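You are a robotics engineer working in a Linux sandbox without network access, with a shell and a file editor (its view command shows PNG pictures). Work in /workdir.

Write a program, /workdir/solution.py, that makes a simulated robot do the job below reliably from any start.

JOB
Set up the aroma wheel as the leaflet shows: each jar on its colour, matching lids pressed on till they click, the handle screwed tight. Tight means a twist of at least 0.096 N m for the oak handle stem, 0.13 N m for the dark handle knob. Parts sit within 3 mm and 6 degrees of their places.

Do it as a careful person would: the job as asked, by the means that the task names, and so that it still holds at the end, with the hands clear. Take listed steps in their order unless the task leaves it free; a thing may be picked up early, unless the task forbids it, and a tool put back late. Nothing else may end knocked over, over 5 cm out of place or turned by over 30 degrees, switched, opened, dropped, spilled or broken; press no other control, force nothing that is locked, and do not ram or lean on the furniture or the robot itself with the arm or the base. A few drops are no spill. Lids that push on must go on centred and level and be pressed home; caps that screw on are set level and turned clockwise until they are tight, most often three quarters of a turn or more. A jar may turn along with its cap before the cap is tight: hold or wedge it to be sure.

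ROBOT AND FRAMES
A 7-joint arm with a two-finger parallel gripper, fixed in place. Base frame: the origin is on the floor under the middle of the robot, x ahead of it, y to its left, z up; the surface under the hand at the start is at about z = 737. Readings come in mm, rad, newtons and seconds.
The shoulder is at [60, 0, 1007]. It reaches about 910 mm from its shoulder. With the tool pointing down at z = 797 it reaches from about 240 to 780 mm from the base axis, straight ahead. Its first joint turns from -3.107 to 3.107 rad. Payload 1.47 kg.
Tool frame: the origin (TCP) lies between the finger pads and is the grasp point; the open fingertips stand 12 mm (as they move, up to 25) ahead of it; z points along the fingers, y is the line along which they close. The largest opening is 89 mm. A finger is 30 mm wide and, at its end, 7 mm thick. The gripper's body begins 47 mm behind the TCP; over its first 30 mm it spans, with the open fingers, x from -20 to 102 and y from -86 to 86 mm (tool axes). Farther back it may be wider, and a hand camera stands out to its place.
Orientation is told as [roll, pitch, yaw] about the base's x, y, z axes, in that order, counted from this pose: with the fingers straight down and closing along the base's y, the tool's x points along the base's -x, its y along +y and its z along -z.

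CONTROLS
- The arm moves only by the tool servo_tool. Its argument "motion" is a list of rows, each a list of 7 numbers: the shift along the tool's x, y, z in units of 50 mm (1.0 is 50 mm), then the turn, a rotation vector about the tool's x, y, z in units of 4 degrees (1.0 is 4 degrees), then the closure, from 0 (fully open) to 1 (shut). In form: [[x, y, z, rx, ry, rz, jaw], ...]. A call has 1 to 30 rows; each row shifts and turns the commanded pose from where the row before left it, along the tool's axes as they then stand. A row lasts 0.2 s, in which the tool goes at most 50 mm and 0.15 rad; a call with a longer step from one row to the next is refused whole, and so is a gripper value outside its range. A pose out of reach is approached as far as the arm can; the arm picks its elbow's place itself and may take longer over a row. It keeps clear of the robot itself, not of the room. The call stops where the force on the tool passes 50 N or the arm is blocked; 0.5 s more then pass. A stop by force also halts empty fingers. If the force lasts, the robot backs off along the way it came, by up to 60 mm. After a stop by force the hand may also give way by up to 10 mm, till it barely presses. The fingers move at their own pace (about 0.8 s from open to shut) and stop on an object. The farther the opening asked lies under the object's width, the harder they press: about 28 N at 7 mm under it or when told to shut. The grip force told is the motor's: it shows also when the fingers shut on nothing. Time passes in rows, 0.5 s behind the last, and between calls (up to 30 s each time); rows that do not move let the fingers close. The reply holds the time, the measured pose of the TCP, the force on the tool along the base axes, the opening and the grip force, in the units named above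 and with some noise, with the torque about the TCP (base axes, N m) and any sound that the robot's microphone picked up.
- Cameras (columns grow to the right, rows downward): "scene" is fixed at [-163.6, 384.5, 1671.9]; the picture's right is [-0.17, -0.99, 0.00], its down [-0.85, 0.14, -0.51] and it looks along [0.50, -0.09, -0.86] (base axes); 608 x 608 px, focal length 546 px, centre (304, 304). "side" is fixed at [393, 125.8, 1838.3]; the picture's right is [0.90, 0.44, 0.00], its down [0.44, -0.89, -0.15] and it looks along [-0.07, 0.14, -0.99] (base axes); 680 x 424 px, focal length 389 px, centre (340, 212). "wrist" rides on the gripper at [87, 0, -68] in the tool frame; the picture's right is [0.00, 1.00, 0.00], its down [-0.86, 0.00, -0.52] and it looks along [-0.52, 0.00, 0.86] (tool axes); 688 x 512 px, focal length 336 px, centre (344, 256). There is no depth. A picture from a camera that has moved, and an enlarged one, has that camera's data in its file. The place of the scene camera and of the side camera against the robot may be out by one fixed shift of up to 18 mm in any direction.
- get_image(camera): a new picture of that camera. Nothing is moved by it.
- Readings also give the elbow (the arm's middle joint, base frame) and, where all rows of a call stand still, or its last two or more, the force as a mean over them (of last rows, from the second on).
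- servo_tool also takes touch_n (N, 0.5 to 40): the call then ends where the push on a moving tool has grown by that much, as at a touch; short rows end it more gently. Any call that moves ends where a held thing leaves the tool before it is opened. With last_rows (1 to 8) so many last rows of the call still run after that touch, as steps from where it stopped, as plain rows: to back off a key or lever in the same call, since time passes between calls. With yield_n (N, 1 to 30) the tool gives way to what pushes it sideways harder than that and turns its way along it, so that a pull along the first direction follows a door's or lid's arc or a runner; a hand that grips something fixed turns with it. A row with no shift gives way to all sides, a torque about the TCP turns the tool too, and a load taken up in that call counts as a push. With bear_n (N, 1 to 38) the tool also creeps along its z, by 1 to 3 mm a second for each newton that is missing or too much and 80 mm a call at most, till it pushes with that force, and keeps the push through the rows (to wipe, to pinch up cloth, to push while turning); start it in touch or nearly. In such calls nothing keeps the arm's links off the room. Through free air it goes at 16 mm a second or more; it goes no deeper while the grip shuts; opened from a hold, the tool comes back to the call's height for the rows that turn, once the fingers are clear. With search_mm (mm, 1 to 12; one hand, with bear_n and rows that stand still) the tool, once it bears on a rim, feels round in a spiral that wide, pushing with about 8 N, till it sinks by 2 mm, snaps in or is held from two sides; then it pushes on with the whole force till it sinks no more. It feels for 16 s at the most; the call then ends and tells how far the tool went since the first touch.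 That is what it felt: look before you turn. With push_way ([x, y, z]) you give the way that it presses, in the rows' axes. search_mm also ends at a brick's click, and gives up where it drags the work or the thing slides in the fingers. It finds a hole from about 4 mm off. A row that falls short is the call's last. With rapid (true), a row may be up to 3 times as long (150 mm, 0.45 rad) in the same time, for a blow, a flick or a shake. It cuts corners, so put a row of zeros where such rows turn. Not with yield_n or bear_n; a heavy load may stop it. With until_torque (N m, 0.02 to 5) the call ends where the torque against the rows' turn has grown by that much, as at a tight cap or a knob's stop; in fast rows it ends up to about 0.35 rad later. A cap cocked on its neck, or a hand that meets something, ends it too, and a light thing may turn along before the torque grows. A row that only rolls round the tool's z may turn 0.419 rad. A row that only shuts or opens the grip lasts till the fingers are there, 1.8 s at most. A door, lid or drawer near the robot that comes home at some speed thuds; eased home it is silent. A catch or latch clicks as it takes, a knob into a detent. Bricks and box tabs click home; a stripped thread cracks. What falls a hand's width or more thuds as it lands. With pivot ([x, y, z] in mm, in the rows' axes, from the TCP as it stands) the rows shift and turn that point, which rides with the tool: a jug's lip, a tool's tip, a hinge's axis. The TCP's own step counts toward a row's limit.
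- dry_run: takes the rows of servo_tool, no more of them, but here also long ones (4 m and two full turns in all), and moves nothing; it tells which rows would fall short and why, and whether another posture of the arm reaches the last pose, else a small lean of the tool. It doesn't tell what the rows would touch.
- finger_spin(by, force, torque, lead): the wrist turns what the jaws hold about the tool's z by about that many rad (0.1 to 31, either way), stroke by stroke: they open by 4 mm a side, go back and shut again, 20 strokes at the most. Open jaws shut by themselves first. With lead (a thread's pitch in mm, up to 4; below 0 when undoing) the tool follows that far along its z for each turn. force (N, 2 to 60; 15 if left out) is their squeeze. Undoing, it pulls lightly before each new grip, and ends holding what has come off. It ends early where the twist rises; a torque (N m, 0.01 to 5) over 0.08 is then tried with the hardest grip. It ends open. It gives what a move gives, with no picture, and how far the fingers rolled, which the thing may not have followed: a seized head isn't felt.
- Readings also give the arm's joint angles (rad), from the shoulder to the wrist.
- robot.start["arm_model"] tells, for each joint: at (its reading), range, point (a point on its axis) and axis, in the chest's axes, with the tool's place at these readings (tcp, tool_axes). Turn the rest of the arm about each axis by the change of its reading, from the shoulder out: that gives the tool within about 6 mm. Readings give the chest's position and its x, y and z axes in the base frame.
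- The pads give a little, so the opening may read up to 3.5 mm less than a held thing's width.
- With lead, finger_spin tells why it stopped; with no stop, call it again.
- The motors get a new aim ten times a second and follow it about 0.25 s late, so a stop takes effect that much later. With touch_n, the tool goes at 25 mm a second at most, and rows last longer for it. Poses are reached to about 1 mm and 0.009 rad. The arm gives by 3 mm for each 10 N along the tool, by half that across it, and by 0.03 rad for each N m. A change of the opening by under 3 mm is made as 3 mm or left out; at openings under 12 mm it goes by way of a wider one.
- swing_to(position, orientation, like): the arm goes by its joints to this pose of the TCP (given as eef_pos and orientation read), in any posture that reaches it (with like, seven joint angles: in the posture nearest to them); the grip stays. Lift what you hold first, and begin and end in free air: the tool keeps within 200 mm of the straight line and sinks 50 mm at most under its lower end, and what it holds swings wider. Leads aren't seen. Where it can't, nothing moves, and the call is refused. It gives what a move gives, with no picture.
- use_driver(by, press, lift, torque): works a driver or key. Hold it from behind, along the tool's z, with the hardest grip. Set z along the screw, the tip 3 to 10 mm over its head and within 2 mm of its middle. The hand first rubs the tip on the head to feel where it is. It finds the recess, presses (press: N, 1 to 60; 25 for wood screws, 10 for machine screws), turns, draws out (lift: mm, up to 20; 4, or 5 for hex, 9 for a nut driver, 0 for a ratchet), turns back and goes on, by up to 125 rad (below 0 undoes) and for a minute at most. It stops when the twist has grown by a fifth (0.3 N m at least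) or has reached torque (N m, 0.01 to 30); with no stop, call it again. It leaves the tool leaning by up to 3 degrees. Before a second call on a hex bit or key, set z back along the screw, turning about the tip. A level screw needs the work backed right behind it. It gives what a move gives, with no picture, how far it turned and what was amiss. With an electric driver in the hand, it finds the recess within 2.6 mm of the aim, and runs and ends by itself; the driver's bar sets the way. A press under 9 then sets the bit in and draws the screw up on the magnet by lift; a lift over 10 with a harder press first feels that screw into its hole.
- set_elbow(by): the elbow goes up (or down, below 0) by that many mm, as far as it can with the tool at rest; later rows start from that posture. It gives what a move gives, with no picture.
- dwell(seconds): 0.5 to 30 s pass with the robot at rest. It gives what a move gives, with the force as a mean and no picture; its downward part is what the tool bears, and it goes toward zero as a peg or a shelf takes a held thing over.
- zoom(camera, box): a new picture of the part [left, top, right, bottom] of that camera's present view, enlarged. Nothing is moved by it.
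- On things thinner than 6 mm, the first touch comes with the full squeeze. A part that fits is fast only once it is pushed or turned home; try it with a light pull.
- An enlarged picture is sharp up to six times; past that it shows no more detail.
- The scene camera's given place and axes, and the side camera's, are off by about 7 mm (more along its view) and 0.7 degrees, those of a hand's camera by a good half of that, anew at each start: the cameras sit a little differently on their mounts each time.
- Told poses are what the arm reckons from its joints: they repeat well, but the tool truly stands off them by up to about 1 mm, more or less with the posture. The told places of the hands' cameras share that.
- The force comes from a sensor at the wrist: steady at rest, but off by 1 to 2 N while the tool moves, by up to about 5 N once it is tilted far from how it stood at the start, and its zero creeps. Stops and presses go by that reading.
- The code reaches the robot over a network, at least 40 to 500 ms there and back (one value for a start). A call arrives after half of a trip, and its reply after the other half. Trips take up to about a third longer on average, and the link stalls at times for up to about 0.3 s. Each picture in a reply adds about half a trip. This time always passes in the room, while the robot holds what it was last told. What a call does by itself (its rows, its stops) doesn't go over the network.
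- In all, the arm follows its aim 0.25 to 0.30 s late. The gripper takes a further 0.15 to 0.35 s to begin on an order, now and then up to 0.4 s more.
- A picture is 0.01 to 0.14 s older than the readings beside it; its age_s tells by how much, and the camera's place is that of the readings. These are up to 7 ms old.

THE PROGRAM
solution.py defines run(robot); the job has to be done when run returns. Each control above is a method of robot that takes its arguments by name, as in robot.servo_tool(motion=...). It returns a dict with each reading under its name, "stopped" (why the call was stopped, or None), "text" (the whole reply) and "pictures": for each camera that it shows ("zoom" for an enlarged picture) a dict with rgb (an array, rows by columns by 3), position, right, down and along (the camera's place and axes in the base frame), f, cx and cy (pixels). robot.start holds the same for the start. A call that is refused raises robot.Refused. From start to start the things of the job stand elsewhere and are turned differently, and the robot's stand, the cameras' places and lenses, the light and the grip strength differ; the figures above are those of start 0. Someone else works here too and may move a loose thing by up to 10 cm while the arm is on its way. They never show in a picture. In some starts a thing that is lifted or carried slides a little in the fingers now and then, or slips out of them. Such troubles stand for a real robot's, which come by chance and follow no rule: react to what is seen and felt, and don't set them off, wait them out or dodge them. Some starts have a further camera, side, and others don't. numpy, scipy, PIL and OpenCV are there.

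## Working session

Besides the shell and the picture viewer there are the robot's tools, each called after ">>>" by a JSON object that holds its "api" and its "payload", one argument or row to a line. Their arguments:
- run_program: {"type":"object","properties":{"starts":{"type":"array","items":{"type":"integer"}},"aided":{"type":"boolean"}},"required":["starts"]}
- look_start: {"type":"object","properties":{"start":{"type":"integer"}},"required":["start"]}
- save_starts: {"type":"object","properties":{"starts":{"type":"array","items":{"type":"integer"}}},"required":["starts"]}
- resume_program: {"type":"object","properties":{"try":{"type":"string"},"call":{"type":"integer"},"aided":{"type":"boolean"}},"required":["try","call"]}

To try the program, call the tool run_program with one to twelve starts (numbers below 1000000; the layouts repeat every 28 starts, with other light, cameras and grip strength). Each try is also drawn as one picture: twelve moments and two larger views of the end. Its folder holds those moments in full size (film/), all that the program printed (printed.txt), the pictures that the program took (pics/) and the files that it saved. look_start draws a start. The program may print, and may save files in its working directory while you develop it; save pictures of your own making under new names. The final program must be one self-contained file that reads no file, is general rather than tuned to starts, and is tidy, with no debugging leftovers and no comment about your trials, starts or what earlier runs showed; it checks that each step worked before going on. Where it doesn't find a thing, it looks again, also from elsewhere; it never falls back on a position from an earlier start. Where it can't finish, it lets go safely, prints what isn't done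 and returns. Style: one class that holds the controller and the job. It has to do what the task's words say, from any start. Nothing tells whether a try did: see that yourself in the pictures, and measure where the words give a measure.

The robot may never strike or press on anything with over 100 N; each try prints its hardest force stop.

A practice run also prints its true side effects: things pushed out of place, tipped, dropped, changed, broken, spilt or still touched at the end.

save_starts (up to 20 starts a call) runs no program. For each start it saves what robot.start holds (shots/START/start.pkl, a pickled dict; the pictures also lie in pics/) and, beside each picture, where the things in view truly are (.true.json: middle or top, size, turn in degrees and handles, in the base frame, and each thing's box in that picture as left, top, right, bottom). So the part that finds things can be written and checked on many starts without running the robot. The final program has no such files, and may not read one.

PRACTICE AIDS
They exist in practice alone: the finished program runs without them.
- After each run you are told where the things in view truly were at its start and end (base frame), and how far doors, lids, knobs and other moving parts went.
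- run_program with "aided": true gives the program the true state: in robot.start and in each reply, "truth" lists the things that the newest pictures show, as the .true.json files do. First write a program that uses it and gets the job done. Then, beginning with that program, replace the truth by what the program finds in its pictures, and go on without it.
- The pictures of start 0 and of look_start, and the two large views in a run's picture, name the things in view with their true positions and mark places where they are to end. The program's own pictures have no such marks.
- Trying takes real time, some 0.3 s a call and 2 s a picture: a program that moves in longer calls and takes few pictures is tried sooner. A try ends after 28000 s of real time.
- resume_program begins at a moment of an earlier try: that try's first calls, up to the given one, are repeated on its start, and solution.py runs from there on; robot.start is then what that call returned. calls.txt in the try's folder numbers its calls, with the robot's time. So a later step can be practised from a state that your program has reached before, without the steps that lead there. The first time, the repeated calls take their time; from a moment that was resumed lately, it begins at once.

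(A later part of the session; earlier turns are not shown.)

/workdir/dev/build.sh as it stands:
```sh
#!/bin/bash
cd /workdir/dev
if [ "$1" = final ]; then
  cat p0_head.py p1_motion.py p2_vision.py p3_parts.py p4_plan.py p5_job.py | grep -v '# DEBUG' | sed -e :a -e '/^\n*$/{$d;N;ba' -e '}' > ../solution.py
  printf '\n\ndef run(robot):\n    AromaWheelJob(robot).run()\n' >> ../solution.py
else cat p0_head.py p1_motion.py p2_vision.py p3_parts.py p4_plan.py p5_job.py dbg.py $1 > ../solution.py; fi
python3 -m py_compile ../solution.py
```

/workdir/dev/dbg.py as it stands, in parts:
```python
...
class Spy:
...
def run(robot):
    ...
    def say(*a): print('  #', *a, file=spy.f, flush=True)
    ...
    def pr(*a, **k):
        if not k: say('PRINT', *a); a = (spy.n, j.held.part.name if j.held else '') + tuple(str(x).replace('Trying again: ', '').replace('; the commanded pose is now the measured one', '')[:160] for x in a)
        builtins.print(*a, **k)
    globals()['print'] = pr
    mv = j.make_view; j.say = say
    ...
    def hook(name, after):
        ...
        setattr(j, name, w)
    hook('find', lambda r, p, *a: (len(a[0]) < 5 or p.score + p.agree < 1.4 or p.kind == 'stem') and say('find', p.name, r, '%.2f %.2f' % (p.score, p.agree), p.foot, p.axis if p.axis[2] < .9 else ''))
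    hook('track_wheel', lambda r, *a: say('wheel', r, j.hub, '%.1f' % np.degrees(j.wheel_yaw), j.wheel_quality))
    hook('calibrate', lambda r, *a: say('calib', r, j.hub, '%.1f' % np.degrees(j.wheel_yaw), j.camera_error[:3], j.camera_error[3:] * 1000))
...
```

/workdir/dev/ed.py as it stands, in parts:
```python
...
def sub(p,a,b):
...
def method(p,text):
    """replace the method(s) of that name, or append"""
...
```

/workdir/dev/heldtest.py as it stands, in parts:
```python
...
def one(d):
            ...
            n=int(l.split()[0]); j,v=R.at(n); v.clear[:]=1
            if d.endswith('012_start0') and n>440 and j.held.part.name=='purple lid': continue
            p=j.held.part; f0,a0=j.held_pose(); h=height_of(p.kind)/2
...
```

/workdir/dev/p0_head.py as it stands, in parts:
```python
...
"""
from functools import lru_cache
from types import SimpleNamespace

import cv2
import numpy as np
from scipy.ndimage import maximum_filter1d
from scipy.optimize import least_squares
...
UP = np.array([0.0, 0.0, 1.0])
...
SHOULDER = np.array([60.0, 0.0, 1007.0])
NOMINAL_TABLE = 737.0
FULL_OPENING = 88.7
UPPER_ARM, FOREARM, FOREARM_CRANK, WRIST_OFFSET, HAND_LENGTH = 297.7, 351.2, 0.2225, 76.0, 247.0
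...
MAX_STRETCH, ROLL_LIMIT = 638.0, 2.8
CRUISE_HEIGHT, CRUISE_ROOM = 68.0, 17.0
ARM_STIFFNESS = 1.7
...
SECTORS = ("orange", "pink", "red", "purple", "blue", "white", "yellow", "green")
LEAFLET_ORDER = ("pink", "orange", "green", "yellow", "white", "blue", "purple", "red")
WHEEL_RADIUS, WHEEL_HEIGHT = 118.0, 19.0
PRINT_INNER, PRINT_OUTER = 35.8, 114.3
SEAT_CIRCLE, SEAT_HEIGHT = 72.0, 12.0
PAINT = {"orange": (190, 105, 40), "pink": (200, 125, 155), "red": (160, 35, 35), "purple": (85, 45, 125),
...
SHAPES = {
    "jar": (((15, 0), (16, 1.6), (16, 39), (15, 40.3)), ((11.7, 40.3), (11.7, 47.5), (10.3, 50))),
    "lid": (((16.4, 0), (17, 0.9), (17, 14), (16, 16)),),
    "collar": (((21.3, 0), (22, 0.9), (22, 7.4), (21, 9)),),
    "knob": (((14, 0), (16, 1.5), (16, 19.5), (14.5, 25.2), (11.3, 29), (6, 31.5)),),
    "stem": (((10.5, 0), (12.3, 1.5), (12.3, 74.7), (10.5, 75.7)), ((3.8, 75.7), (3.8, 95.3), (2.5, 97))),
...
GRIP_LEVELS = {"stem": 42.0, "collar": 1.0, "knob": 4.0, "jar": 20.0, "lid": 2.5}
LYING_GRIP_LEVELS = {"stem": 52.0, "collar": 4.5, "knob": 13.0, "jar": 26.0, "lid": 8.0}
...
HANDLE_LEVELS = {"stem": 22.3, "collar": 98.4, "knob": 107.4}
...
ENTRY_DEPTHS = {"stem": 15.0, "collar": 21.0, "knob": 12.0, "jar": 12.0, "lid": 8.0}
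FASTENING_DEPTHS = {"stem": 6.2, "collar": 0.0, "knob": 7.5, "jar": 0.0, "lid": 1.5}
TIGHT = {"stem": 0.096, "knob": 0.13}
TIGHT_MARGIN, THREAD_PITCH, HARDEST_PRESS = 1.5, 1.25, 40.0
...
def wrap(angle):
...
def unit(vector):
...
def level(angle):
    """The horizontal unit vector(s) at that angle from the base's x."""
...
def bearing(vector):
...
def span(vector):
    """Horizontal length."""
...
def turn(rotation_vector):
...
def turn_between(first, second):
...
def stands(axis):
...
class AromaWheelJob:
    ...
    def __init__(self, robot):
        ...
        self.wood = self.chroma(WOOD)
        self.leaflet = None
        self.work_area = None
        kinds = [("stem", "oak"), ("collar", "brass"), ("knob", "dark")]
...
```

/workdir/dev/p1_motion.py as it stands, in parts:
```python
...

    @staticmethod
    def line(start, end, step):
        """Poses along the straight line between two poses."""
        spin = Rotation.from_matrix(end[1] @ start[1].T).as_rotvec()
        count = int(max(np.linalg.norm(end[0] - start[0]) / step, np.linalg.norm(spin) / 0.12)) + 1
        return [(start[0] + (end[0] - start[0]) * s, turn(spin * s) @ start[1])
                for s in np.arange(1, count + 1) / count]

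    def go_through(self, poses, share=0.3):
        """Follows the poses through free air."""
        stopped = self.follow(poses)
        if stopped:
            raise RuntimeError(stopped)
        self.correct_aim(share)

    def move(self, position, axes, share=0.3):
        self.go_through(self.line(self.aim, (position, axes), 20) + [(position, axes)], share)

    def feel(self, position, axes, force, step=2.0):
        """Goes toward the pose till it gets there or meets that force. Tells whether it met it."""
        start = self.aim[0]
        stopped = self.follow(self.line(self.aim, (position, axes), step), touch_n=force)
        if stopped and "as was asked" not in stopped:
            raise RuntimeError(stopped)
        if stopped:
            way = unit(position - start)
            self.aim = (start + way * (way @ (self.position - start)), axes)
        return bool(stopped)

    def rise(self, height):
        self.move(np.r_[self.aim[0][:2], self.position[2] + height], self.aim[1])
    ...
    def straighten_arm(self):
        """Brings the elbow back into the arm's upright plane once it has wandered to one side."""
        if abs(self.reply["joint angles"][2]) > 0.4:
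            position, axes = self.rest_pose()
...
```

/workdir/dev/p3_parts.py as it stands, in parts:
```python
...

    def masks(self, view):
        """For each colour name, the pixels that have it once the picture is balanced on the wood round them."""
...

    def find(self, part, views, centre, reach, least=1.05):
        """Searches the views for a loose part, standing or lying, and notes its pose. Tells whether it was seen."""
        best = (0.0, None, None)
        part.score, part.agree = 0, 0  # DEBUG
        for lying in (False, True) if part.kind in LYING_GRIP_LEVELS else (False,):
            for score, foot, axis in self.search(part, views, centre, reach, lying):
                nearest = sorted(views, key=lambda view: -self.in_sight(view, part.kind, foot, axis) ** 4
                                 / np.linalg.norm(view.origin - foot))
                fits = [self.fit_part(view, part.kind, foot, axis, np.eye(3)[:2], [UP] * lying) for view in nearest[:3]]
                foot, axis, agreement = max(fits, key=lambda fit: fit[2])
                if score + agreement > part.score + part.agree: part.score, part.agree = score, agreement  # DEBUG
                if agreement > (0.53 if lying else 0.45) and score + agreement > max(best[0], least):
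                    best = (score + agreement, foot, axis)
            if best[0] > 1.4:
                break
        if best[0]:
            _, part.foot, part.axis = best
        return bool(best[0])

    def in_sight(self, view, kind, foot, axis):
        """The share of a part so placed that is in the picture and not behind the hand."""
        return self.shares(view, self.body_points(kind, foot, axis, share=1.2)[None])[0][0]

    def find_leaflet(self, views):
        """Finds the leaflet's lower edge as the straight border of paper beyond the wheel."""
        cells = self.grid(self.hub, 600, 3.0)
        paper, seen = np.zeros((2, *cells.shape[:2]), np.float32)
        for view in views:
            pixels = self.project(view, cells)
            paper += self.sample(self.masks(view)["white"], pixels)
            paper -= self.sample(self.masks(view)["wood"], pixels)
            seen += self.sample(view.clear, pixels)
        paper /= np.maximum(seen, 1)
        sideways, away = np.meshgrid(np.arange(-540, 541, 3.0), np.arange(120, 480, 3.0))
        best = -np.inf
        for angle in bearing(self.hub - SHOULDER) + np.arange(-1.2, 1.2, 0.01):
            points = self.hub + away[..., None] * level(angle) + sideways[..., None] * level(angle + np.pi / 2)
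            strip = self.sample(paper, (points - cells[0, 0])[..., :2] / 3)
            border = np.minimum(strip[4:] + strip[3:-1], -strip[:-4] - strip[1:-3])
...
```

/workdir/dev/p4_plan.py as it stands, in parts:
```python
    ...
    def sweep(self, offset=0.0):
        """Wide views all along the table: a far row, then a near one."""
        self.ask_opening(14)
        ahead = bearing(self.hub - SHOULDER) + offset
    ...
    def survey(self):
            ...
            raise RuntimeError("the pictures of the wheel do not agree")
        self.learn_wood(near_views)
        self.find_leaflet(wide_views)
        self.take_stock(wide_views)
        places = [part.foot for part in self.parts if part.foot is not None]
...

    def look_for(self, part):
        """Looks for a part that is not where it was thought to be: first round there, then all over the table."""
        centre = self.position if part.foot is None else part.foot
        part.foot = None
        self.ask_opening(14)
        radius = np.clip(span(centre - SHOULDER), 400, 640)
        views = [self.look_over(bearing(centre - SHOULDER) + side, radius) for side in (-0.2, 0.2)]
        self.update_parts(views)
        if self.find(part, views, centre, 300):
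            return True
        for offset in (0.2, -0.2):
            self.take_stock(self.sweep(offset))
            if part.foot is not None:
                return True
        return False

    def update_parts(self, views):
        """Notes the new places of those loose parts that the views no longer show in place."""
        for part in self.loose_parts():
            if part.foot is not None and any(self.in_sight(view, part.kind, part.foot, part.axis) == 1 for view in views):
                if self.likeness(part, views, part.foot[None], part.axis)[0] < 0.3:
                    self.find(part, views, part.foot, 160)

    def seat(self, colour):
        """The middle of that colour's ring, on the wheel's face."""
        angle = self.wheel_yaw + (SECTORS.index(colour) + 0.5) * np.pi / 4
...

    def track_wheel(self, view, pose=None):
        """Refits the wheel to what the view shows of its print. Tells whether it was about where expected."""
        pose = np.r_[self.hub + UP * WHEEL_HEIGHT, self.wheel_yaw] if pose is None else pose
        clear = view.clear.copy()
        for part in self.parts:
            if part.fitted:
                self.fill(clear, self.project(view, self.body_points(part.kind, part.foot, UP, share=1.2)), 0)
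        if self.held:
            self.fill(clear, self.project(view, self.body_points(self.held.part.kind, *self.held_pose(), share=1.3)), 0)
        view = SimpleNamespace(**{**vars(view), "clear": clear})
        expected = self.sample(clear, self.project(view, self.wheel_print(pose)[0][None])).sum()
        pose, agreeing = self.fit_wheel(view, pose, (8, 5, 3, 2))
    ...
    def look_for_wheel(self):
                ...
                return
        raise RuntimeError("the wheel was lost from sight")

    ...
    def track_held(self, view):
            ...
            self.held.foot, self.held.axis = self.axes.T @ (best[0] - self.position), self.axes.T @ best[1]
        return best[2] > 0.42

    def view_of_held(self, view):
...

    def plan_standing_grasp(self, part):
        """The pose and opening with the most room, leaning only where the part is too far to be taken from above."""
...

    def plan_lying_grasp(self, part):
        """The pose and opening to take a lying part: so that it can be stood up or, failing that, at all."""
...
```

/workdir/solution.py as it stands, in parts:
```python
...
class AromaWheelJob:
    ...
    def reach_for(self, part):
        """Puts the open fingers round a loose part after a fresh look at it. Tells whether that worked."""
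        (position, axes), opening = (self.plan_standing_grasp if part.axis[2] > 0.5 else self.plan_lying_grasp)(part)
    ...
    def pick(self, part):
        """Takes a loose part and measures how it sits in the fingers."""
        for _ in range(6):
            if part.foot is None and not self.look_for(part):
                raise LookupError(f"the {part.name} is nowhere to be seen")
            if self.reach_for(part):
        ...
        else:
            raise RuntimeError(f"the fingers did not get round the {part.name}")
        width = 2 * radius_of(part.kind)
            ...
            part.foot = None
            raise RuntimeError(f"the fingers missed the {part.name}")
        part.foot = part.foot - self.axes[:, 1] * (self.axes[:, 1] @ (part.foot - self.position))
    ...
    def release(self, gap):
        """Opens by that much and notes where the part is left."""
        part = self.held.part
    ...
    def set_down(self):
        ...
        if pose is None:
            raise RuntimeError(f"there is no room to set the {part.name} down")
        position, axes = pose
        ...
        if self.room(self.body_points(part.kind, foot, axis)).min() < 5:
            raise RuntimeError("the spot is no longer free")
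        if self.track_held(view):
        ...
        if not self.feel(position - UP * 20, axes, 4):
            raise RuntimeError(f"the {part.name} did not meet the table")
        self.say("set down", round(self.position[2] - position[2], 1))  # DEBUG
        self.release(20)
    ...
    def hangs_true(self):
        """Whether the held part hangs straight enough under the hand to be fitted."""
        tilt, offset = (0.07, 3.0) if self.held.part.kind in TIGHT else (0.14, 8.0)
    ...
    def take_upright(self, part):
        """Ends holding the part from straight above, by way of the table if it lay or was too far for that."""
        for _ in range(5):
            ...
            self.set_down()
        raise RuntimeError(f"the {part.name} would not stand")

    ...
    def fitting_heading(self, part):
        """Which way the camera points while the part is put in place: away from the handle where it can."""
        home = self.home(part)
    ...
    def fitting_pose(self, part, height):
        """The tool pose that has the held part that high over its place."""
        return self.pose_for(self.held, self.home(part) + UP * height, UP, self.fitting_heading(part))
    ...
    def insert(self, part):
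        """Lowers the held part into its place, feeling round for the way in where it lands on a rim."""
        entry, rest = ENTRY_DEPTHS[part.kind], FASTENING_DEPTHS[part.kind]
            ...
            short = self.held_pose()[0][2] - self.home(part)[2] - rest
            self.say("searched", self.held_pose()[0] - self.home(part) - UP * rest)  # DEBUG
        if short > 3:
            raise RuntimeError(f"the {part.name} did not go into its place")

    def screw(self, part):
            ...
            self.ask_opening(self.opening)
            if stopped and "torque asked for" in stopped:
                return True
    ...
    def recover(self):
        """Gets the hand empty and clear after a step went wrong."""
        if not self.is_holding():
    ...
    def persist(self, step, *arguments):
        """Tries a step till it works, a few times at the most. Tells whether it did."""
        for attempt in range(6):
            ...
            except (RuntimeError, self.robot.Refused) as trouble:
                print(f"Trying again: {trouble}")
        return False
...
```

View /tmp/m.png

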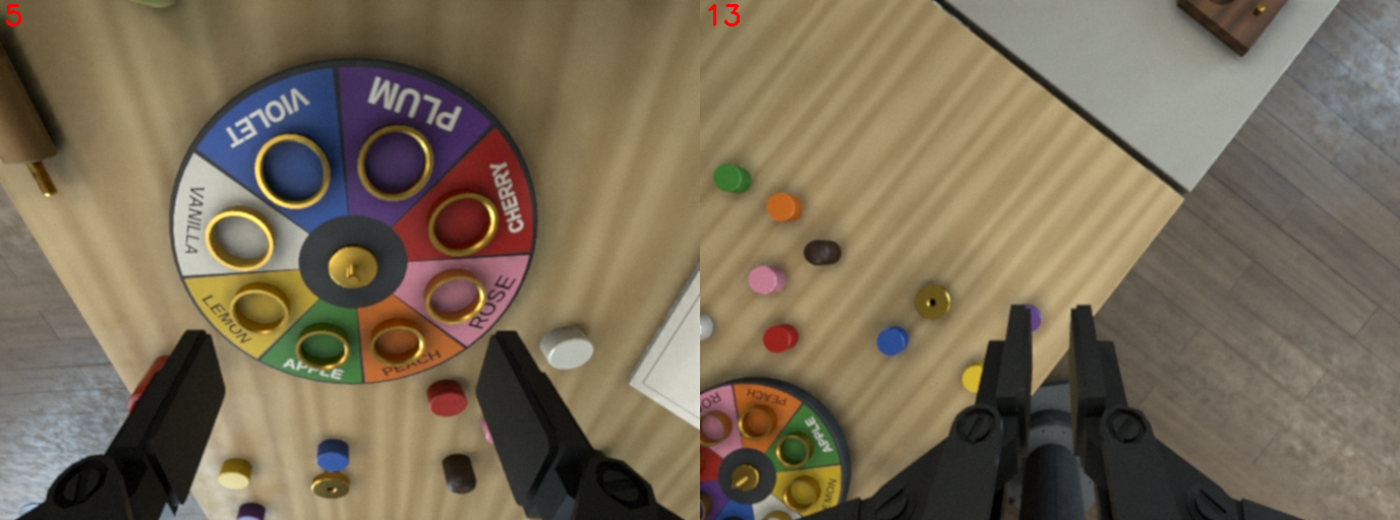

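```bash
cd /workdir/dev; python3 - <<'E'
from ed import *
sub('p1_motion.py','["joint angles"][2]) > 0.4','["joint angles"][2]) > 0.45')
method('p1_motion.py','''
    def go_through(self, poses, share=0.3):
        """Follows the poses through free air."""
        stopped = self.follow(poses)
        if stopped and self.held is None and "left the tool" in stopped:
            nearest = np.argmin([np.linalg.norm(position - self.position) for position, _ in poses])
            stopped = self.follow(self.line(self.aim, poses[nearest], 20) + poses[nearest:])
        if stopped:
            raise RuntimeError(stopped)
        self.correct_aim(share)
''')
method('p3_parts.py','''
    def search(self, part, views, centre, reach, axes):
        """Each likely (score, foot, axis) for the part on the table within `reach` of the centre."""
        half = height_of(part.kind) / 2
        cells = self.grid(np.r_[centre[:2], self.table + breadth(part.kind, axes[0], UP) / 2], reach, 2.5)
        hits, seen = np.zeros((2, *cells.shape[:2]), np.float32)
        for view in views:
            pixels = self.project(view, cells)
            hits += self.sample(self.masks(view)[part.colour], pixels)
            seen += self.sample(view.clear, pixels)
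        hits *= (span(cells - self.hub) > WHEEL_RADIUS + 8) & (self.leaflet_distance(cells) > 5)
        for other in self.parts:
            if other is not part and other.foot is not None:
                hits *= span(cells - middle_of(other.kind, other.foot, other.axis)) > 20
        likely = cv2.blur(hits / np.maximum(seen, 1), (13, 13)) > 0.15
        count, labels, boxes, _ = cv2.connectedComponentsWithStats(likely.astype(np.uint8))
        candidates = []
        for label in range(1, count):
            if 4 < boxes[label, cv2.CC_STAT_AREA] < 2500:
                poses = []
                for axis in axes:
                    feet = cells[labels == label] - axis * half
                    scores = self.likeness(part, views, feet, axis)
                    poses.append((scores.max(), feet[scores.argmax()], axis))
                poses.sort(key=lambda pose: -pose[0])
                candidates += poses[:1] + [pose for pose in poses if pose[2] @ poses[0][2] < 0][:1]
        return [candidate for candidate in candidates if candidate[0] > 0.45]
''')
method('p3_parts.py','''
    def find(self, part, views, centre, reach, least=1.05):
        """Searches the views for a part that stands or lies on the table and notes its pose. Tells whether it was seen."""
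        best = (0.0, None, None, None)
        part.score, part.agree = 0, 0  # DEBUG
        for axes, needed in (([UP], 0.45), (level(np.radians(np.arange(0, 360, 10))), 0.53), ([-UP], 0.6)):
            for score, foot, axis in self.search(part, views, centre, reach, axes):
                nearest = sorted(views, key=lambda view: -self.in_sight(view, part.kind, foot, axis) ** 4
                                 / np.linalg.norm(view.origin - foot))
                for view in nearest[:3]:
                    *pose, agreement = self.fit_resting(view, part.kind, foot, axis)
                    if score + agreement > part.score + part.agree: part.score, part.agree = score, agreement  # DEBUG
                    if agreement > needed and score + agreement > max(best[0], least):
                        best = (score + agreement, *pose, view)
            if best[0] > 1.4:
                break
        merit, foot, axis, view = best
        if merit:
            part.foot, part.axis = self.orient_lid(view, foot, axis, part.axis) if part.kind == "lid" else (foot, axis)
        return bool(merit)

    def fit_resting(self, view, kind, foot, axis):
        return self.fit_part(view, kind, foot, axis, np.eye(3)[:2], () if stands(axis) else UP)

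    def orient_lid(self, view, foot, axis, earlier):
        """A lid's foot and axis, told by whether the end that shows is hollow; as earlier where none shows."""
        middle, half = middle_of("lid", foot, axis), height_of("lid") / 2
        facing = axis @ unit(view.origin - middle)
        if abs(facing) > 0.3:
            axis = axis * np.sign(facing)
            rings = middle + axis * half + across(axis, np.arange(24) * np.pi / 12) * [[[14.3]], [[10.3]]]
            rim, inside = np.log(self.sample(view.rgb, self.project(view, rings)).sum(axis=2) + 10)
            self.hollow = np.median(np.abs(rim - inside))  # DEBUG
            axis = -axis if np.median(np.abs(rim - inside)) > 0.1 else axis
        elif axis @ earlier < 0:
            axis = -axis
        return middle - axis * half, axis
''')
method('p4_plan.py','''
    def clearance(self, position, axes, opening, part):
        """The least room round the hand and forearm at work on a part; below zero where the pose cannot be taken."""
        arm, local = posture(position, axes), hand_points(round(opening))
        links = [arm.flange, arm.wrist] + [arm.wrist - arm.forearm * length for length in (70, 140)]
        points = np.vstack([position + local @ axes.T, links])
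        if not (arm.easy and posture(position + UP * 70, axes).easy) or points[:, 2].min() < self.table - 3:
            return -100.0
        margins = np.r_[np.where(local[:, 2] < -30, 3.0, 0.0), np.full(len(links), 70.0)]
        over_table = (points[:, 2] - self.table - margins)[margins > 0]
        return min((self.room(points, part) - margins).min(), over_table.min())
''')
method('p4_plan.py','''
    def room(self, points, ignore=None):
        """How far each point is from the wheel, the leaflet and the parts."""
        bodies = [(self.seat(colour), UP, SEAT_RADIUS, SEAT_HEIGHT) for colour in SECTORS]
        bodies += [(part.foot, part.axis, radius_of(part.kind), height_of(part.kind))
                   for part in self.parts if part.foot is not None and part is not ignore]
        low, high = points.min(axis=0) - 130, points.max(axis=0) + 130
        gaps = [cylinder_distance(points, *body) for body in bodies if (low < body[0]).all() and (body[0] < high).all()]
        gaps += [cylinder_distance(points, self.hub, UP, WHEEL_RADIUS, WHEEL_HEIGHT), self.leaflet_distance(points)]
        return np.min(gaps, axis=0)
''')
sub('p0_head.py','SEAT_CIRCLE, SEAT_HEIGHT = 72.0, 12.0','SEAT_CIRCLE, SEAT_RADIUS, SEAT_HEIGHT = 72.0, 20.0, 9.0')
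method('p4_plan.py','''
    @staticmethod
    def standing_grasp(part, heading, lean):
        """The tool pose that takes a standing part by its wall; leaning fingers take a low one at their corners."""
        axes, base = hand_axes(heading, lean), part.foot + part.axis * height_of(part.kind) * (part.axis[2] < 0)
        aside = -10 * np.tan(lean) if part.kind in ("jar", "stem") else min(11.0, 35 * lean)
        height = max(GRIP_LEVELS[part.kind], min(2.0, GRIP_LEVELS[part.kind]) + (15 - aside) * np.sin(lean))
        return base + UP * height - axes @ [-aside, 0, tip_ahead(2 * radius_of(part.kind))], axes
''')
s=open('p4_plan.py').read().replace('def plan_standing_grasp','def standing_grasps').replace('def plan_lying_grasp','def plan_grasp');open('p4_plan.py','w').write(s)
method('p4_plan.py','''
    def standing_grasps(self, part):
        """Each (merit, pose, opening) for a standing part, leaning only to reach it or to turn it over."""
        outward, width = bearing(part.foot - SHOULDER), 2 * radius_of(part.kind)
        options, most_room = [], 0.0
        for lean in (0.0, 0.2, 0.35, 0.5, 0.65, 0.8, 0.95):
            for roll in np.arange(-2.7, 2.71, 0.15):
                pose = self.standing_grasp(part, outward + roll, lean)
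                for gap in (18, 9):
                    room = min(self.clearance(*pose, width + gap, part), gap / 2 + 1)
                    most_room = max(most_room, room)
                    if room > 0.5:
                        options.append((room - abs(roll) * 0.8 - lean * 4, pose, width + gap))
            if most_room > 3.5 and part.axis[2] > 0:
                break
        return options
''')
method('p4_plan.py','''
    @staticmethod
    def lying_grasp(part, axes):
        """The tool position that takes a lying part, by its wall or its ends, with the tips clear of what it lies on."""
        width, middle = breadth(part.kind, part.axis, axes[:, 1]), middle_of(part.kind, part.foot, part.axis)
        by_ends = abs(part.axis @ axes[:, 1]) > 0.7
        centre = middle if by_ends else part.foot + part.axis * LYING_GRIP_LEVELS[part.kind]
        centre = centre + axes[:, 0] * 11 * axes[2, 0]
        tips = centre + np.array([(x, y, 0) for x in (-16, 16) for y in (-width / 2 - 13, width / 2 + 13)]) @ axes.T
        floor = middle[2] - breadth(part.kind, part.axis, UP) / 2
        depth = min(12.0, (tips[:, 2].min() - floor - 1.8) / -axes[2, 2])
        if part.axis @ axes[:, 2] < -0.5:
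            centre = centre - part.axis * min(0.0, ((tips + axes[:, 2] * depth - part.foot) @ part.axis).min())
        return centre + axes[:, 2] * (depth - tip_ahead(width)) if depth > 2 else None

    def lying_grasps(self, part):
        """Each (merit, pose, opening) for a lying part, best pitched toward its top and not swayed round its axis."""
        ways = [(0.0, sway) for sway in np.radians([0, 10, -10, 18, -18])]
        if height_of(part.kind) < FULL_OPENING - 20:
            ways.append((np.pi / 2, 0.0))
        options = []
        for (skew, sway), pitch, roll in product(ways, np.radians(np.arange(-55, 66, 10)), (0.0, np.pi)):
            axes = turn(part.axis * sway) @ hand_axes(bearing(-part.axis) + skew, pitch) @ turn(UP * roll)
            position, opening = self.lying_grasp(part, axes), breadth(part.kind, part.axis, axes[:, 1]) + 14
            room = -np.inf if position is None else self.clearance(position, axes, opening, part)
            if room > 1:
                awkward = abs(pitch) + 1 if skew else abs(pitch - 0.75) + 2 * abs(sway)
                options.append((min(room, 10) - 10 * awkward, (position, axes), opening))
        return options
''')
method('p4_plan.py','''
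    def plan_set_down(self, hold, spots, attitude):
        """The tool pose that puts a part, so held, on one of the spots: upright (1), lying (0) or upside down (-1)."""
        kind, best = hold.part.kind, (-np.inf, None)
        for rank, spot in enumerate(spots):
            outward = bearing(spot - SHOULDER)
            for heading in outward + np.arange(-3.0, 3.1, 0.3):
                axis = UP * attitude if attitude else level(bearing(hand_axes(heading) @ hold.axis))
                if abs(axis @ level(outward)) > 0.4:
                    continue
                foot = spot + (UP * breadth(kind, axis, UP) - axis * height_of(kind)) / 2
                position, axes = self.pose_for(hold, foot, axis, heading)
                room = min(self.clearance(position, axes, breadth(kind, axis, axes[:, 1]) + 20, hold.part),
                           self.room(foot + axis * height_of(kind) * [[0], [1]], hold.part).min() - radius_of(kind))
                merit = min(room, 20) - rank - abs(posture(position, axes).roll)
                if room > 4 and merit > best[0]:
                    best = (merit, (position, axes))
            if best[0] > 16 - rank:
                break
        return best[1]
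''')
method('p4_plan.py','''
    def plan_grasp(self, part):
        """The best pose and opening to take a part, if possible such that it can be put down more upright."""
        options = self.standing_grasps(part) if stands(part.axis) else self.lying_grasps(part)
        if not options:
            raise RuntimeError(f"there is no room to take the {part.name}")
        options.sort(key=lambda option: -option[0])
        attitude = round(part.axis[2])
        if attitude < 1:
            spots, tried = self.free_spots(part.foot), set()
            for _, pose, opening in options:
                hold = self.hold_of(part, *pose)
                way = tuple(hold.axis.round(2))
                if way not in tried and self.plan_set_down(hold, spots, attitude + 1):
                    return pose, opening
                tried.add(way)
        return options[0][1:]
''')
sub('p0_head.py','from functools import lru_cache\n','from functools import lru_cache\nfrom itertools import product\n')
method('p4_plan.py','''
    def is_on_wheel(self, part):
        return middle_of(part.kind, part.foot, part.axis)[2] - breadth(part.kind, part.axis, UP) / 2 > self.table + 4
''')
sub('p4_plan.py','''        return best[2] > 0.42
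''','')
E
cat > p5_job.py <<'E'
    # ------------------------------------------------------------------ taking and putting

    def reach_for(self, part):
        """Puts the open fingers round a loose part after a fresh look at it. Tells whether that worked."""
        (position, axes), opening = self.plan_grasp(part)
        hold, foot, axis = self.hold_of(part, position, axes), part.foot, part.axis
        tips = position[2] + (hand_points(round(opening)) @ axes[2]).min()
        above = max(self.table + CRUISE_HEIGHT, foot[2] + height_of(part.kind) * axis[2] + CRUISE_ROOM) - tips
        self.straighten_arm()
        self.ask_opening(opening)
        self.travel(position + UP * above, axes)
        view = self.shoot()
        if not self.is_on_wheel(part) and not self.find(part, [view], foot, 130):
            part.foot = None
            return False
        self.update_parts([view])
        if span(part.foot - foot) > 10 or part.axis @ axis < 0.98:
            return False
        axes = turn(turn_between(axis, part.axis)) @ axes
        position = part.foot - axes @ hold.foot
        if self.clearance(position, axes, opening, part) < -1:
            return False
        self.move(position + UP * (above - 8), axes)
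        if part.kind == "collar" and self.feel(position - UP * 10, axes, 4, step=3):
            if self.position[2] < position[2] + 2.5:
                self.rise(GRIP_LEVELS["collar"])
                return True
        elif not self.feel(position, axes, 6, step=5) or self.position[2] < position[2] + 2.5:
            return True
        part.foot = None
        self.move(position + UP * above, axes)
        return False

    def pick(self, part):
        """Takes a loose part and measures how it sits in the fingers."""
        for _ in range(6):
            if part.foot is None and not self.look_for(part):
                raise LookupError(f"the {part.name} is nowhere to be seen")
            if self.reach_for(part):
                break
        else:
            raise RuntimeError(f"the fingers did not get round the {part.name}")
        closing = self.aim[1][:, 1]
        width = height_of(part.kind) if abs(closing @ part.axis) > 0.7 else 2 * radius_of(part.kind)
        self.grip(width - 10)
        if abs(self.opening + 1 - width) > 3.5:
            self.grip(max(width, self.opening) + 14)
            part.foot = None
            raise RuntimeError(f"the fingers missed the {part.name}")
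        part.foot = part.foot + closing * (closing @ (self.position - middle_of(part.kind, part.foot, part.axis)))
        self.held = self.hold_of(part, self.position, self.axes)
        foot, axis, agreement = self.fit_resting(self.view_of_held(self.shoot()), part.kind, part.foot, part.axis)
        self.say("gripped", part.name, self.axes.T @ (foot - part.foot), "%.2f" % agreement)  # DEBUG
        if agreement > 0.5:
            part.foot, part.axis = foot, axis
        self.held, part.foot = self.hold_of(part, self.position, self.axes), None

    def release(self, gap):
        """Opens by that much and notes where the part is left."""
        part = self.held.part
        part.foot, part.axis = self.held_pose()
        self.held = None
        self.grip(self.opening + gap)

    def set_down(self):
        """Puts the held part on a free spot within easy reach, as upright as the hold allows."""
        part, spots = self.held.part, self.free_spots(self.position)
        pose = next(filter(None, (self.plan_set_down(self.held, spots, attitude) for attitude in (1, 0, -1))), None)
        if pose is None:
            raise RuntimeError(f"there is no room to set the {part.name} down")
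        position, axes = pose
        foot, axis = position + axes @ self.held.foot, axes @ self.held.axis
        self.travel(position + UP * 50, axes)
        view = self.shoot()
        self.update_parts([view])
        if self.room(self.body_points(part.kind, foot, axis)).min() < 5:
            raise RuntimeError("the spot is no longer free")
        self.track_held(view)
        righted = turn(turn_between(axes @ self.held.axis, axis)) @ axes
        if self.clearance(foot - righted @ self.held.foot, righted, self.opening + 20, part) > 0:
            axes = righted
        position = foot - axes @ self.held.foot
        self.move(position + UP * 20, axes)
        if not self.feel(position - UP * 35, axes, 4):
            raise RuntimeError(f"the {part.name} did not meet the table")
        self.say("set down", round(self.position[2] - position[2], 1), axis)  # DEBUG
        self.release(20)
        part.foot, part.axis = foot, axis
        self.rise(25)

    def hangs_true(self):
        """Whether the held part hangs straight enough under the hand to be fitted."""
        tilt, offset = (0.07, 3.0) if self.held.part.kind in TIGHT else (0.14, 8.0)
        return self.held.axis[2] < -np.cos(tilt) and span(self.held.foot) < offset

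    def take_upright(self, part):
        """Ends holding the part from straight above, by way of the table if it lay or was too far for that."""
        for _ in range(7):
            self.pick(part)
            if self.hangs_true():
                return
            self.set_down()
        raise RuntimeError(f"the {part.name} would not stand")

    # ------------------------------------------------------------------ fitting

    def fitting_heading(self, part):
        """Which way the camera points while the part is put in place: away from the handle where it can."""
        home = self.home(part)
        outward = bearing(home - SHOULDER)
        if part.kind in HANDLE_LEVELS:
            return outward
        return outward + np.clip(wrap(bearing(home - self.hub) - outward), 0.1 - ROLL_LIMIT, ROLL_LIMIT - 0.1)

    def fitting_pose(self, part, height):
        """The tool pose that has the held part that high over its place."""
        return self.pose_for(self.held, self.home(part) + UP * height, UP, self.fitting_heading(part))

    def pressing_pose(self, part, height):
        """The tool pose that has the nearly shut fingertips that high over the top of the part in its place."""
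        top = self.home(part) + UP * height_of(part.kind)
        return top + UP * (tip_ahead(NARROW_OPENING) + height), hand_axes(self.fitting_heading(part))

    def hover(self, pose_over, part, height):
        """Goes over the part's place and measures the wheel from there. Gives the view."""
        for _ in range(3):
            self.travel(*pose_over(part, height))
            view = self.shoot()
            if self.track_wheel(view):
                return view
            self.look_for_wheel()
        raise RuntimeError("the wheel was lost from sight")

    def insert(self, part):
        """Lowers the held part into its place, feeling round for the way in where it lands on a rim."""
        entry, rest = ENTRY_DEPTHS[part.kind], FASTENING_DEPTHS[part.kind]
        self.track_held(self.hover(self.fitting_pose, part, entry + min(35, height_of(part.kind) + 10)))
        if not self.hangs_true():
            raise RuntimeError(f"the {part.name} has swung in the fingers")
        for height in (11, 4):
            self.move(*self.fitting_pose(part, entry + height), share=0.7)
        unloaded = self.force[2]
        self.feel(*self.fitting_pose(part, rest - 16), 8)
        self.say("rest", part.name, self.held_pose()[0] - self.home(part) - UP * rest, self.axes.T @ (self.held_pose()[0] - self.home(part)))  # DEBUG
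        if self.held_pose()[0][2] - self.home(part)[2] > rest + 2.2:
            self.follow([self.aim] * 3, bear_n=10, search_mm=4)
            self.correct_aim(1.0)
            self.follow([(self.position + UP * max(0.0, self.force[2] - unloaded) / ARM_STIFFNESS, self.axes)])
            self.correct_aim(1.0)
            self.say("searched", self.held_pose()[0] - self.home(part) - UP * rest)  # DEBUG
        if not self.is_holding() or not -8 < self.held_pose()[0][2] - self.home(part)[2] - rest < 3:
            raise RuntimeError(f"the {part.name} did not go into its place")

    def spin(self, angle, **options):
        """Turns what is between the fingers along its thread, clockwise for an angle above zero."""
        lead = float(np.sign(angle)) * THREAD_PITCH
        stopped = self.read(self.robot.finger_spin(by=angle, force=20, lead=lead, **options))
        self.correct_aim(1.0)
        self.ask_opening(self.opening - 10 * self.is_holding())
        return stopped or ""

    def screw(self, part):
        """Turns the held part till the twist is well over what counts as tight; undoes it if that is not at the bottom."""
        start, depth = self.position[2], FASTENING_DEPTHS[part.kind]
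        for _ in range(3):
            left = (depth + 2.5 - start + self.position[2]) / THREAD_PITCH * 2 * np.pi
            tight = "torque asked for" in self.spin(np.clip(left, 1, 30), torque=TIGHT[part.kind] * TIGHT_MARGIN)
            if tight:
                break
        self.say("screwed", part.kind, tight, round(start - self.position[2], 1))  # DEBUG
        if tight and start - self.position[2] > depth / 2:
            self.held = None
            return
        for _ in range(3):
            self.spin(-20.0)
            if self.is_holding():
                break
        raise RuntimeError(f"the {part.name} did not screw on")

    def press(self, part):
        """Presses on the placed part with the fingertips till it is home, which for a lid is till it clicks."""
        self.move(*self.pressing_pose(part, 20))
        self.ask_opening(NARROW_OPENING if part.kind == "collar" else 0)
        self.hover(self.pressing_pose, part, 30)
        self.move(*self.pressing_pose(part, 16))
        (seated, axes), unloaded = self.pressing_pose(part, 0), self.force
        if not self.feel(seated - UP * 9, axes, 5) or self.position[2] < seated[2] - 4:
            part.foot = None
            raise RuntimeError(f"the {part.name} is not at its place")
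        touch, hardest = self.position, HARDEST_PRESS if part.kind == "lid" else 10.0
        self.say("touch", part.kind, touch - seated)  # DEBUG
        for _ in range(14):
            load = self.force - unloaded
            if self.clicked if part.kind == "lid" else self.position[2] < seated[2] + 3:
                self.say("pressed", self.clicked, self.position - seated, load)  # DEBUG
                return
            sideways = (load / 3 + touch - self.position)[:2]
            step = np.r_[sideways, -min(5.0, (hardest + 5 - load[2]) / 3.3)]
            if load[2] > hardest:
                break
            self.follow(self.line(self.aim, (self.aim[0] + step, axes), 2.5))
        part.foot = self.home(part) + UP * (touch[2] - seated[2])
        raise RuntimeError(f"the {part.name} did not go home")

    # ------------------------------------------------------------------ the job

    def fit(self, part):
        self.take_upright(part)
        self.clicked = False
        self.insert(part)
        if part.kind in TIGHT:
            self.screw(part)
        else:
            self.release(9)
            self.press(part)
        part.fitted, part.foot, part.axis = True, self.home(part), UP
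        self.rise(max(0.0, self.pressing_pose(part, 20)[0][2] - self.position[2]))

    def recover(self):
        """Gets the hand empty and clear after a step went wrong."""
        if not self.is_holding():
            self.held = None
        self.rise(40)
        if self.held:
            self.set_down()

    def stand_clear(self):
        """Lets go of anything still held, once it rests on something, and takes the hand away."""
        if self.is_holding():
            self.feel(np.r_[self.position[:2], self.table], self.aim[1], 4)
            self.release(20)
        self.travel(*self.rest_pose())
        self.grip(FULL_OPENING)

    def persist(self, step, *arguments):
        """Tries a step till it works, a few times at the most. Tells whether it did."""
        for attempt in range(8):
            try:
                if attempt or self.held:
                    self.recover()
                step(*arguments)
                return True
            except LookupError as trouble:
                print(f"Giving up: {trouble}")
                break
            except (RuntimeError, ValueError, self.robot.Refused) as trouble:
                print(f"Trying again: {trouble}")
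        return False

    def run(self):
        if self.persist(self.survey):
            for part in self.parts:
                if not self.persist(self.fit, part):
                    break
        self.persist(self.stand_clear)
        missing = [part.name for part in self.parts if not part.fitted]
        print(f"Not fitted: {', '.join(missing)}" if missing else "The aroma wheel is set up.")
E
python3 - <<'E'
from ed import *
sub('p0_head.py','FULL_OPENING = 88.7','FULL_OPENING, NARROW_OPENING = 88.7, 14.0')
s=open('p4_plan.py').read().replace('self.ask_opening(14)','self.ask_opening(NARROW_OPENING)');open('p4_plan.py','w').write(s)
sub('dbg.py',"p.foot, p.axis if p.axis[2] < .9 else ''))","p.foot, p.axis if p.axis[2] < .9 else '', 'hollow %.2f' % getattr(j, 'hollow', -1) if p.kind == 'lid' else ''))")
E
./build.sh; grep -h -A1 finger_spin ../runs/012_start8/trace.txt | cut -c1-330 | grep spin
```

```text
53 persist>fit>screw finger_spin by=25 force=20 torqu=0.14400000000000002 lead=1.25 196.9 [437.2,283.9,837.0] [0.2,0.1,0.0] [-0.02,0.03,-0.01] 37.6 0.1 [0.1,-0.0,0.7,2.7] fingers rolled: 18.326 | strokes: 7
54 persist>fit>screw finger_spin by=25 force=20 torqu=0.14400000000000002 lead=1.25 242.5 [436.8,283.4,836.6] [0.1,0.1,0.2] [-0.01,0.02,0.01] 37.6 0.0 [0.3,-0.1,0.7,-0.0] fingers rolled: 6.336 | strokes: 5 | stopped: the twist at the wrist rose to the torque asked for
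102 persist>fit>screw finger_spin by=25 force=20 torqu=0.195 lead=1.25 389.2 [436.3,282.9,885.1] [-0.3,0.0,0.4] [-0.02,-0.02,0.0] 47.7 0.0 [0.2,-0.0,0.8,2.6] fingers rolled: 18.326 | strokes: 7
103 persist>fit>screw finger_spin by=25 force=20 torqu=0.195 lead=1.25 452.6 [436.5,283.9,882.9] [-0.2,-0.2,0.4] [0.01,-0.02,-0.01] 47.7 0.2 [0.2,-0.0,0.8,2.6] fingers rolled: 15.708 | strokes: 6
104 persist>fit>screw finger_spin by=25 force=20 torqu=0.195 lead=1.25 489.1 [436.5,284.0,882.9] [-0.3,0.2,0.5] [-0.04,-0.03,-0.01] 47.7 0.0 [0.4,-0.0,0.8,-0.8] fingers rolled: 3.595 | strokes: 4 | stopped: the twist at the wrist rose to the torque asked for
```

```bash
cd /workdir/dev; python3 - <<'E'
from ed import *
method('p5_job.py','''
    def spin(self, angle, **options):
        """Turns what is between the fingers along its thread, clockwise above zero. Tells whether it got tight."""
        lead = THREAD_PITCH if angle > 0 else -THREAD_PITCH
        stopped = self.read(self.robot.finger_spin(by=angle, force=20, lead=lead, **options))
        self.correct_aim(1.0)
        self.ask_opening(self.opening - 10 if self.is_holding() else self.opening)
        return "torque asked for" in (stopped or "")
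''')
method('p5_job.py','''
    def screw(self, part):
        """Turns the held part till the twist is well over what counts as tight; undoes it where it binds early."""
        expected = FASTENING_DEPTHS[part.kind] / THREAD_PITCH * 2 * np.pi
        turned, tight = 0.0, False
        while not tight and turned < expected + 10:
            tight = self.spin(13.0, torque=TIGHT[part.kind] * TIGHT_MARGIN)
            turned += max(1.0, self.reply["fingers rolled"])
        self.say("screwed", part.kind, tight, round(turned, 1))  # DEBUG
        if tight and turned > expected / 2:
            self.held = None
            return
        for _ in range(6):
            self.spin(-13.0)
            if self.is_holding():
                break
        raise RuntimeError(f"the {part.name} did not screw on")
''')
method('p4_plan.py','''
    def is_on_wheel(self, part):
        return span(self.body_points(part.kind, part.foot, part.axis) - self.hub).min() < WHEEL_RADIUS - 2
''')
sub('p4_plan.py','''            if part.fitted:
                self.fill(clear, self.project(view, self.body_points(part.kind, part.foot, UP, share=1.2)), 0)
        if self.held:
            self.fill(clear, self.project(view, self.body_points(self.held.part.kind, *self.held_pose(), share=1.3)), 0)
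        view = SimpleNamespace(**{**vars(view), "clear": clear})
        expected = self.sample(clear,''','''            pass
        view = SimpleNamespace(**{**vars(view), "clear": self.clear_of_parts(view)})
        expected = self.sample(view.clear,''')
sub('p4_plan.py','''        clear = view.clear.copy()
        for part in self.parts:
            pass
''','')
sub('p4_plan.py','''    def track_wheel(self''','''    def clear_of_parts(self, view):
        """The pixels that show neither the hand nor a part whose place is known."""
        clear = view.clear.copy()
        for part in self.parts:
            if part.foot is not None:
                for piece in range(len(SHAPES[part.kind])):
                    self.fill(clear, self.project(view, self.body_points(part.kind, part.foot, part.axis, piece, 1.2)), 0)
        if self.held:
            self.fill(clear, self.project(view, self.body_points(self.held.part.kind, *self.held_pose(), share=1.3)), 0)
        return clear

    def track_wheel(self''')
sub('p4_plan.py','''        self.learn_wood(near_views)
''','''        self.learn_wood(near_views)
        self.learn_wheel(near_views)
''')
sub('p0_head.py','''        self.leaflet = None
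''','''        self.wheel_colours = {}
        self.leaflet = None
''')
sub('p3_parts.py','''    def masks(self, view):''','''    def learn_wheel(self, views):
        """Maps, by the mm in the wheel's own frame, where the bare wheel shows each of the parts' colours."""
        cells = self.grid(UP * WHEEL_HEIGHT, WHEEL_MAP_REACH, 1.0)
        points = self.hub + cells @ turn(UP * self.wheel_yaw).T
        for colour in {part.colour for part in self.parts}:
            shown = np.max([self.sample(self.masks(view)[colour], self.project(view, points)) for view in views], axis=0)
            self.wheel_colours[colour] = cv2.dilate(shown * (span(cells) < WHEEL_MAP_REACH), np.ones((3, 3)))

    def masks(self, view):''')
sub('p0_head.py','WHEEL_RADIUS, WHEEL_HEIGHT = 118.0, 19.0','WHEEL_RADIUS, WHEEL_HEIGHT, WHEEL_MAP_REACH = 118.0, 19.0, 124.0')
sub('p3_parts.py','''    def fit_resting(self''','''    def stray_view(self, view, colour):
        """A view of the wheel in which the colour counts in full only where neither the wheel nor a known part has it."""
        masks, hidden = self.masks(view), self.clear_of_parts(view) < view.clear
        face = self.cast(view, np.dstack(np.indices(view.clear.shape)[::-1]), self.table + WHEEL_HEIGHT)
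        cells = ((face - self.hub) @ turn(UP * self.wheel_yaw))[..., :2] + WHEEL_MAP_REACH
        unsure = hidden | (self.sample(self.wheel_colours[colour], cells) * masks[colour] > 0)
        stray = np.where(unsure, 0.3, masks[colour]).astype(np.float32)
        bare = ((stray == 0) > masks["white"]) * view.clear
        return SimpleNamespace(**{**vars(view), "masks": {**masks, colour: stray, "wood": bare}})

    def find_on_wheel(self, part, views):
        """Searches the views for a part that has fallen on the wheel, in any pose. Tells whether it was seen."""
        kind, views = part.kind, [self.stray_view(view, part.colour) for view in views]
        layers = [self.grid(self.hub + UP * height, WHEEL_RADIUS + 40, 3.0) for height in np.arange(9, 100, 3.0)]
        votes = [np.mean([self.sample(view.masks[part.colour], self.project(view, layer)) for view in views], axis=0)
                 for layer in layers]
        cells = np.reshape(layers, (-1, 3))[np.argsort(-uniform_filter(votes, 7), axis=None)[:600]]
        candidates = []
        for rise in np.radians(np.arange(-90, 91, 15)):
            for angle in np.linspace(0, 2 * np.pi, int(24 * np.cos(rise)) + 1, endpoint=False):
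                axis = level(angle) * np.cos(rise) + UP * np.sin(rise)
                feet = cells - axis * height_of(kind) / 2
                scores = self.likeness(part, views, feet, axis)
                for index in np.argsort(-scores)[:20]:
                    body = self.body_points(kind, feet[index], axis)
                    if min(self.room(body).min(), body[:, 2].min() - self.table) > -4:
                        candidates.append((scores[index], feet[index], axis))
                        break
        best = (0.0,)
        for score, foot, axis in sorted(candidates, key=lambda candidate: -candidate[0])[:40]:
            merit = score
            for view in views:
                foot, axis, agreement = self.fit_part(view, kind, foot, axis, view.axes.T[:2], view.axes.T[2], reach=2.5)
                merit += 2 * agreement / len(views)
            if score > 0.35 and merit > best[0]:
                best = (merit, foot, axis)
                part.score, part.agree = score, (merit - score) / 2  # DEBUG
        if best[0] > 1.3:
            _, part.foot, part.axis = best
        return part.foot is not None

    def fit_resting(self''')
sub('p0_head.py','import maximum_filter1d','import maximum_filter1d, uniform_filter')
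method('p4_plan.py','''
    def look_for(self, part):
        """Looks for a part that is not where it was thought to be: round the hand, on the wheel, all over the table."""
        centre = self.position
        self.ask_opening(NARROW_OPENING)
        radius = np.clip(span(centre - SHOULDER), 400, 640)
        views = [self.look_over(bearing(centre - SHOULDER) + side, radius) for side in (-0.2, 0.2)]
        self.update_parts(views)
        if self.find(part, views, centre, 300):
            return True
        for offset in (0.2, -0.2):
            self.look_for_wheel()
            outward = bearing(self.hub - SHOULDER) + offset
            if self.find_on_wheel(part, [self.look_at(self.hub, outward + side, 0.25, 300) for side in (1.7, 0.0, -1.7)]):
                return True
            self.take_stock(self.sweep(offset))
            if part.foot is not None:
                return True
        return False
''')
method('p4_plan.py','''
    def update_parts(self, views):
        """Notes the new places of those parts on the table that the views no longer show in place."""
        for part in self.loose_parts():
            if (part.foot is not None and not self.is_on_wheel(part)
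                    and any(self.in_sight(view, part.kind, part.foot, part.axis) == 1 for view in views)
                    and self.likeness(part, views, part.foot[None], part.axis)[0] < 0.3):
                self.find(part, views, part.foot, 160)
''')
sub('dbg.py',"    hook('track_wheel'","    hook('find_on_wheel', lambda r, p, *a: say('onwheel', p.name, r, '%.2f %.2f' % (p.score, p.agree), p.foot, p.axis))\n    hook('track_wheel'")
E
cat > x3.py <<'E'

# experiment: let go of parts in mid travel
import random
_gt = AromaWheelJob.go_through
def go_through(self, poses, share=0.3):
    if not hasattr(self, 'dropped'): self.dropped = set(); self.seed = int(self.robot.start['eef_pos'][0] * 10)
    h = self.held
    if h and len(poses) > 9 and h.part.name not in self.dropped:
        rng = random.Random(self.seed + self.robot.n)
        if self.hangs_true() or rng.random() < .3:
            self.dropped.add(h.part.name)
            if rng.random() < DROP_SHARE:
                over = [i for i, p in enumerate(poses) if span(p[0] - self.hub) < 150]
                k = over[0] if over and rng.random() < WHEEL_SHARE else rng.randint(2, 6)
                self.follow(poses[:k + 1]); self.grip(self.opening + 12)
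                self.say('DROP', h.part.name, self.position, round(span(self.position - self.hub)))
                raise RuntimeError('dropped')
    return _gt(self, poses, share)
AromaWheelJob.go_through = go_through
def _run(self):
    self.persist(self.survey)
    for p in self.parts:
        if p.kind == 'lid' and not next(q for q in self.parts if q.kind == 'jar' and q.colour == p.colour).fitted: continue
        if p.kind in ('collar', 'knob') and not self.parts[self.parts.index(p) - 1].fitted: continue
        self.persist(self.fit, p)
    self.persist(self.stand_clear)
    print('missing', [p.name for p in self.parts if not p.fitted])
AromaWheelJob.run = _run
DROP_SHARE, WHEEL_SHARE = 0.6, 0.4
E
sed -i 's/self.parts\[self.parts.index(p) - 1\]/self.parts[("collar","knob").index(p.kind)]/' x3.py
python3 - <<'E'
from ed import *
sub('dbg.py',"        builtins.print(*a, **k)\n","        if k or a[-1] != 'dropped': builtins.print(*a, **k)\n")
E
./build.sh; cat > /tmp/t.py <<'E'
import sys,time; sys.path[:0]=['/workdir/dev']
from rl import *
R=Run('012_start0')
for n in (417,426,428,430,441,463):
    j,v=R.at(n); j.say=print; p=[p for p in j.parts if p.name=='purple lid'][0]
    print(n,j.find(p,[v],j.position,300),p.foot,p.axis,round(j.hollow,2))
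j,v=R.at(441);p=[p for p in j.parts if p.name=='purple lid'][0];j.find(p,[v],j.position,300)
def chain(j,p):
  for k in range(5):
    t=time.time();pose,op=j.plan_grasp(p); h=j.hold_of(p,*pose); j.held=h; print('grasp',pose[0],'hold',h.foot,h.axis,op,round(time.time()-t,1))
    if j.hangs_true(): break
    p.foot=None; sp=j.free_spots(pose[0]); q=next(filter(None,(j.plan_set_down(h,sp,a) for a in (1,0,-1))))
    p.foot,p.axis=q[0]+q[1]@h.foot,q[1]@h.axis; print(' down',p.foot,p.axis,'z',q[1][:,2],'x',q[1][:,0],round(time.time()-t,1))
chain(j,p)
R=Run('012_start12');j,v=R.at(250);p=[p for p in j.parts if p.name=='purple jar'][0];p.foot=np.array([421.54,723.1,747.74]);p.axis=unit(np.array([-.93,.37,0]));chain(j,p)
p.foot=np.array([421.54,723.1,731.74+50]);p.axis=-UP;chain(j,p)
E
python3 /tmp/t.py
```

```text
417 True [763.58 284.43 737.39] [0. 0. 1.] 0.02
426 True [664.27 185.38 753.39] [-0. -0. -1.] 0.57
428 True [664.48 184.73 753.39] [-0. -0. -1.] 0.37
430 True [664.27 184.88 753.39] [-0. -0. -1.] 0.91
441 True [581.9  221.97 753.39] [-0. -0. -1.] 1.01
463 True [470.48 165.97 753.39] [-0. -0. -1.] 0.95
grasp [578.33 209.01 765.78] hold [-2.26 -0.   18.14] [-0.81  0.    0.58] 52 1.3
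 down [575.62 199.97 754.39] [-0.68  0.73 -0.  ] z [-0.4   0.42 -0.81] x [ 0.56 -0.59 -0.58] 1.5
grasp [557.06 219.72 768.35] hold [14.19  0.   26.98] [-0.82 -0.   -0.57] 48.0 2.9
 down [570.04 213.8  754.39] [ 0.01 -1.    0.  ] z [-0.01  0.57 -0.82] x [-0.01  0.82  0.57] 3.1
grasp [570.38 186.71 768.35] hold [-14.19  -0.    26.98] [ 0.82  0.   -0.57] 48.00000000000001 0.7
 down [570.14 185.8  737.39] [ 0. -0.  1.] z [-0.23  0.79 -0.57] x [-0.16  0.55  0.82] 0.7
grasp [570.14 185.8  764.28] hold [ 0.    0.   26.89] [-0.  0. -1.] 52 0.1
grasp [397.96 731.47 760.76] hold [-4.65 25.   12.2 ] [-0. -1. -0.] 64.0 0.2
 down [384.44 574.57 747.74] [-0.89  0.46  0.  ] z [ 0. -0. -1.] x [ 0.46  0.89 -0.  ] 0.4
grasp [358.8  587.8  762.81] hold [-14.99  -0.    28.9 ] [ 0.82  0.   -0.57] 46.00000000000001 0.6
 down [362.22 586.03 731.74] [-0.  0.  1.] z [ 0.75 -0.32 -0.57] x [ 0.53 -0.23  0.82] 0.6
grasp [362.22 586.03 776.27] hold [ 0.    0.   44.53] [-0. -0. -1.] 50 0.1
grasp [417.5  698.66 761.59] hold [31.71 -0.    3.73] [-0.72  0.    0.7 ] 50 0.4
 down [340.87 599.03 747.74] [ 0.85 -0.52  0.  ] z [ 0.6  -0.36 -0.72] x [-0.61  0.37 -0.7 ] 0.7
grasp [365.51 584.03 762.81] hold [-14.99   0.    28.9 ] [ 0.82  0.   -0.57] 46.0 0.6
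 down [362.22 586.03 731.74] [-0. -0.  1.] z [ 0.75 -0.32 -0.57] x [ 0.53 -0.23  0.82] 0.6
grasp [362.22 586.03 776.27] hold [ 0.    0.   44.53] [-0. -0. -1.] 50 0.1
```

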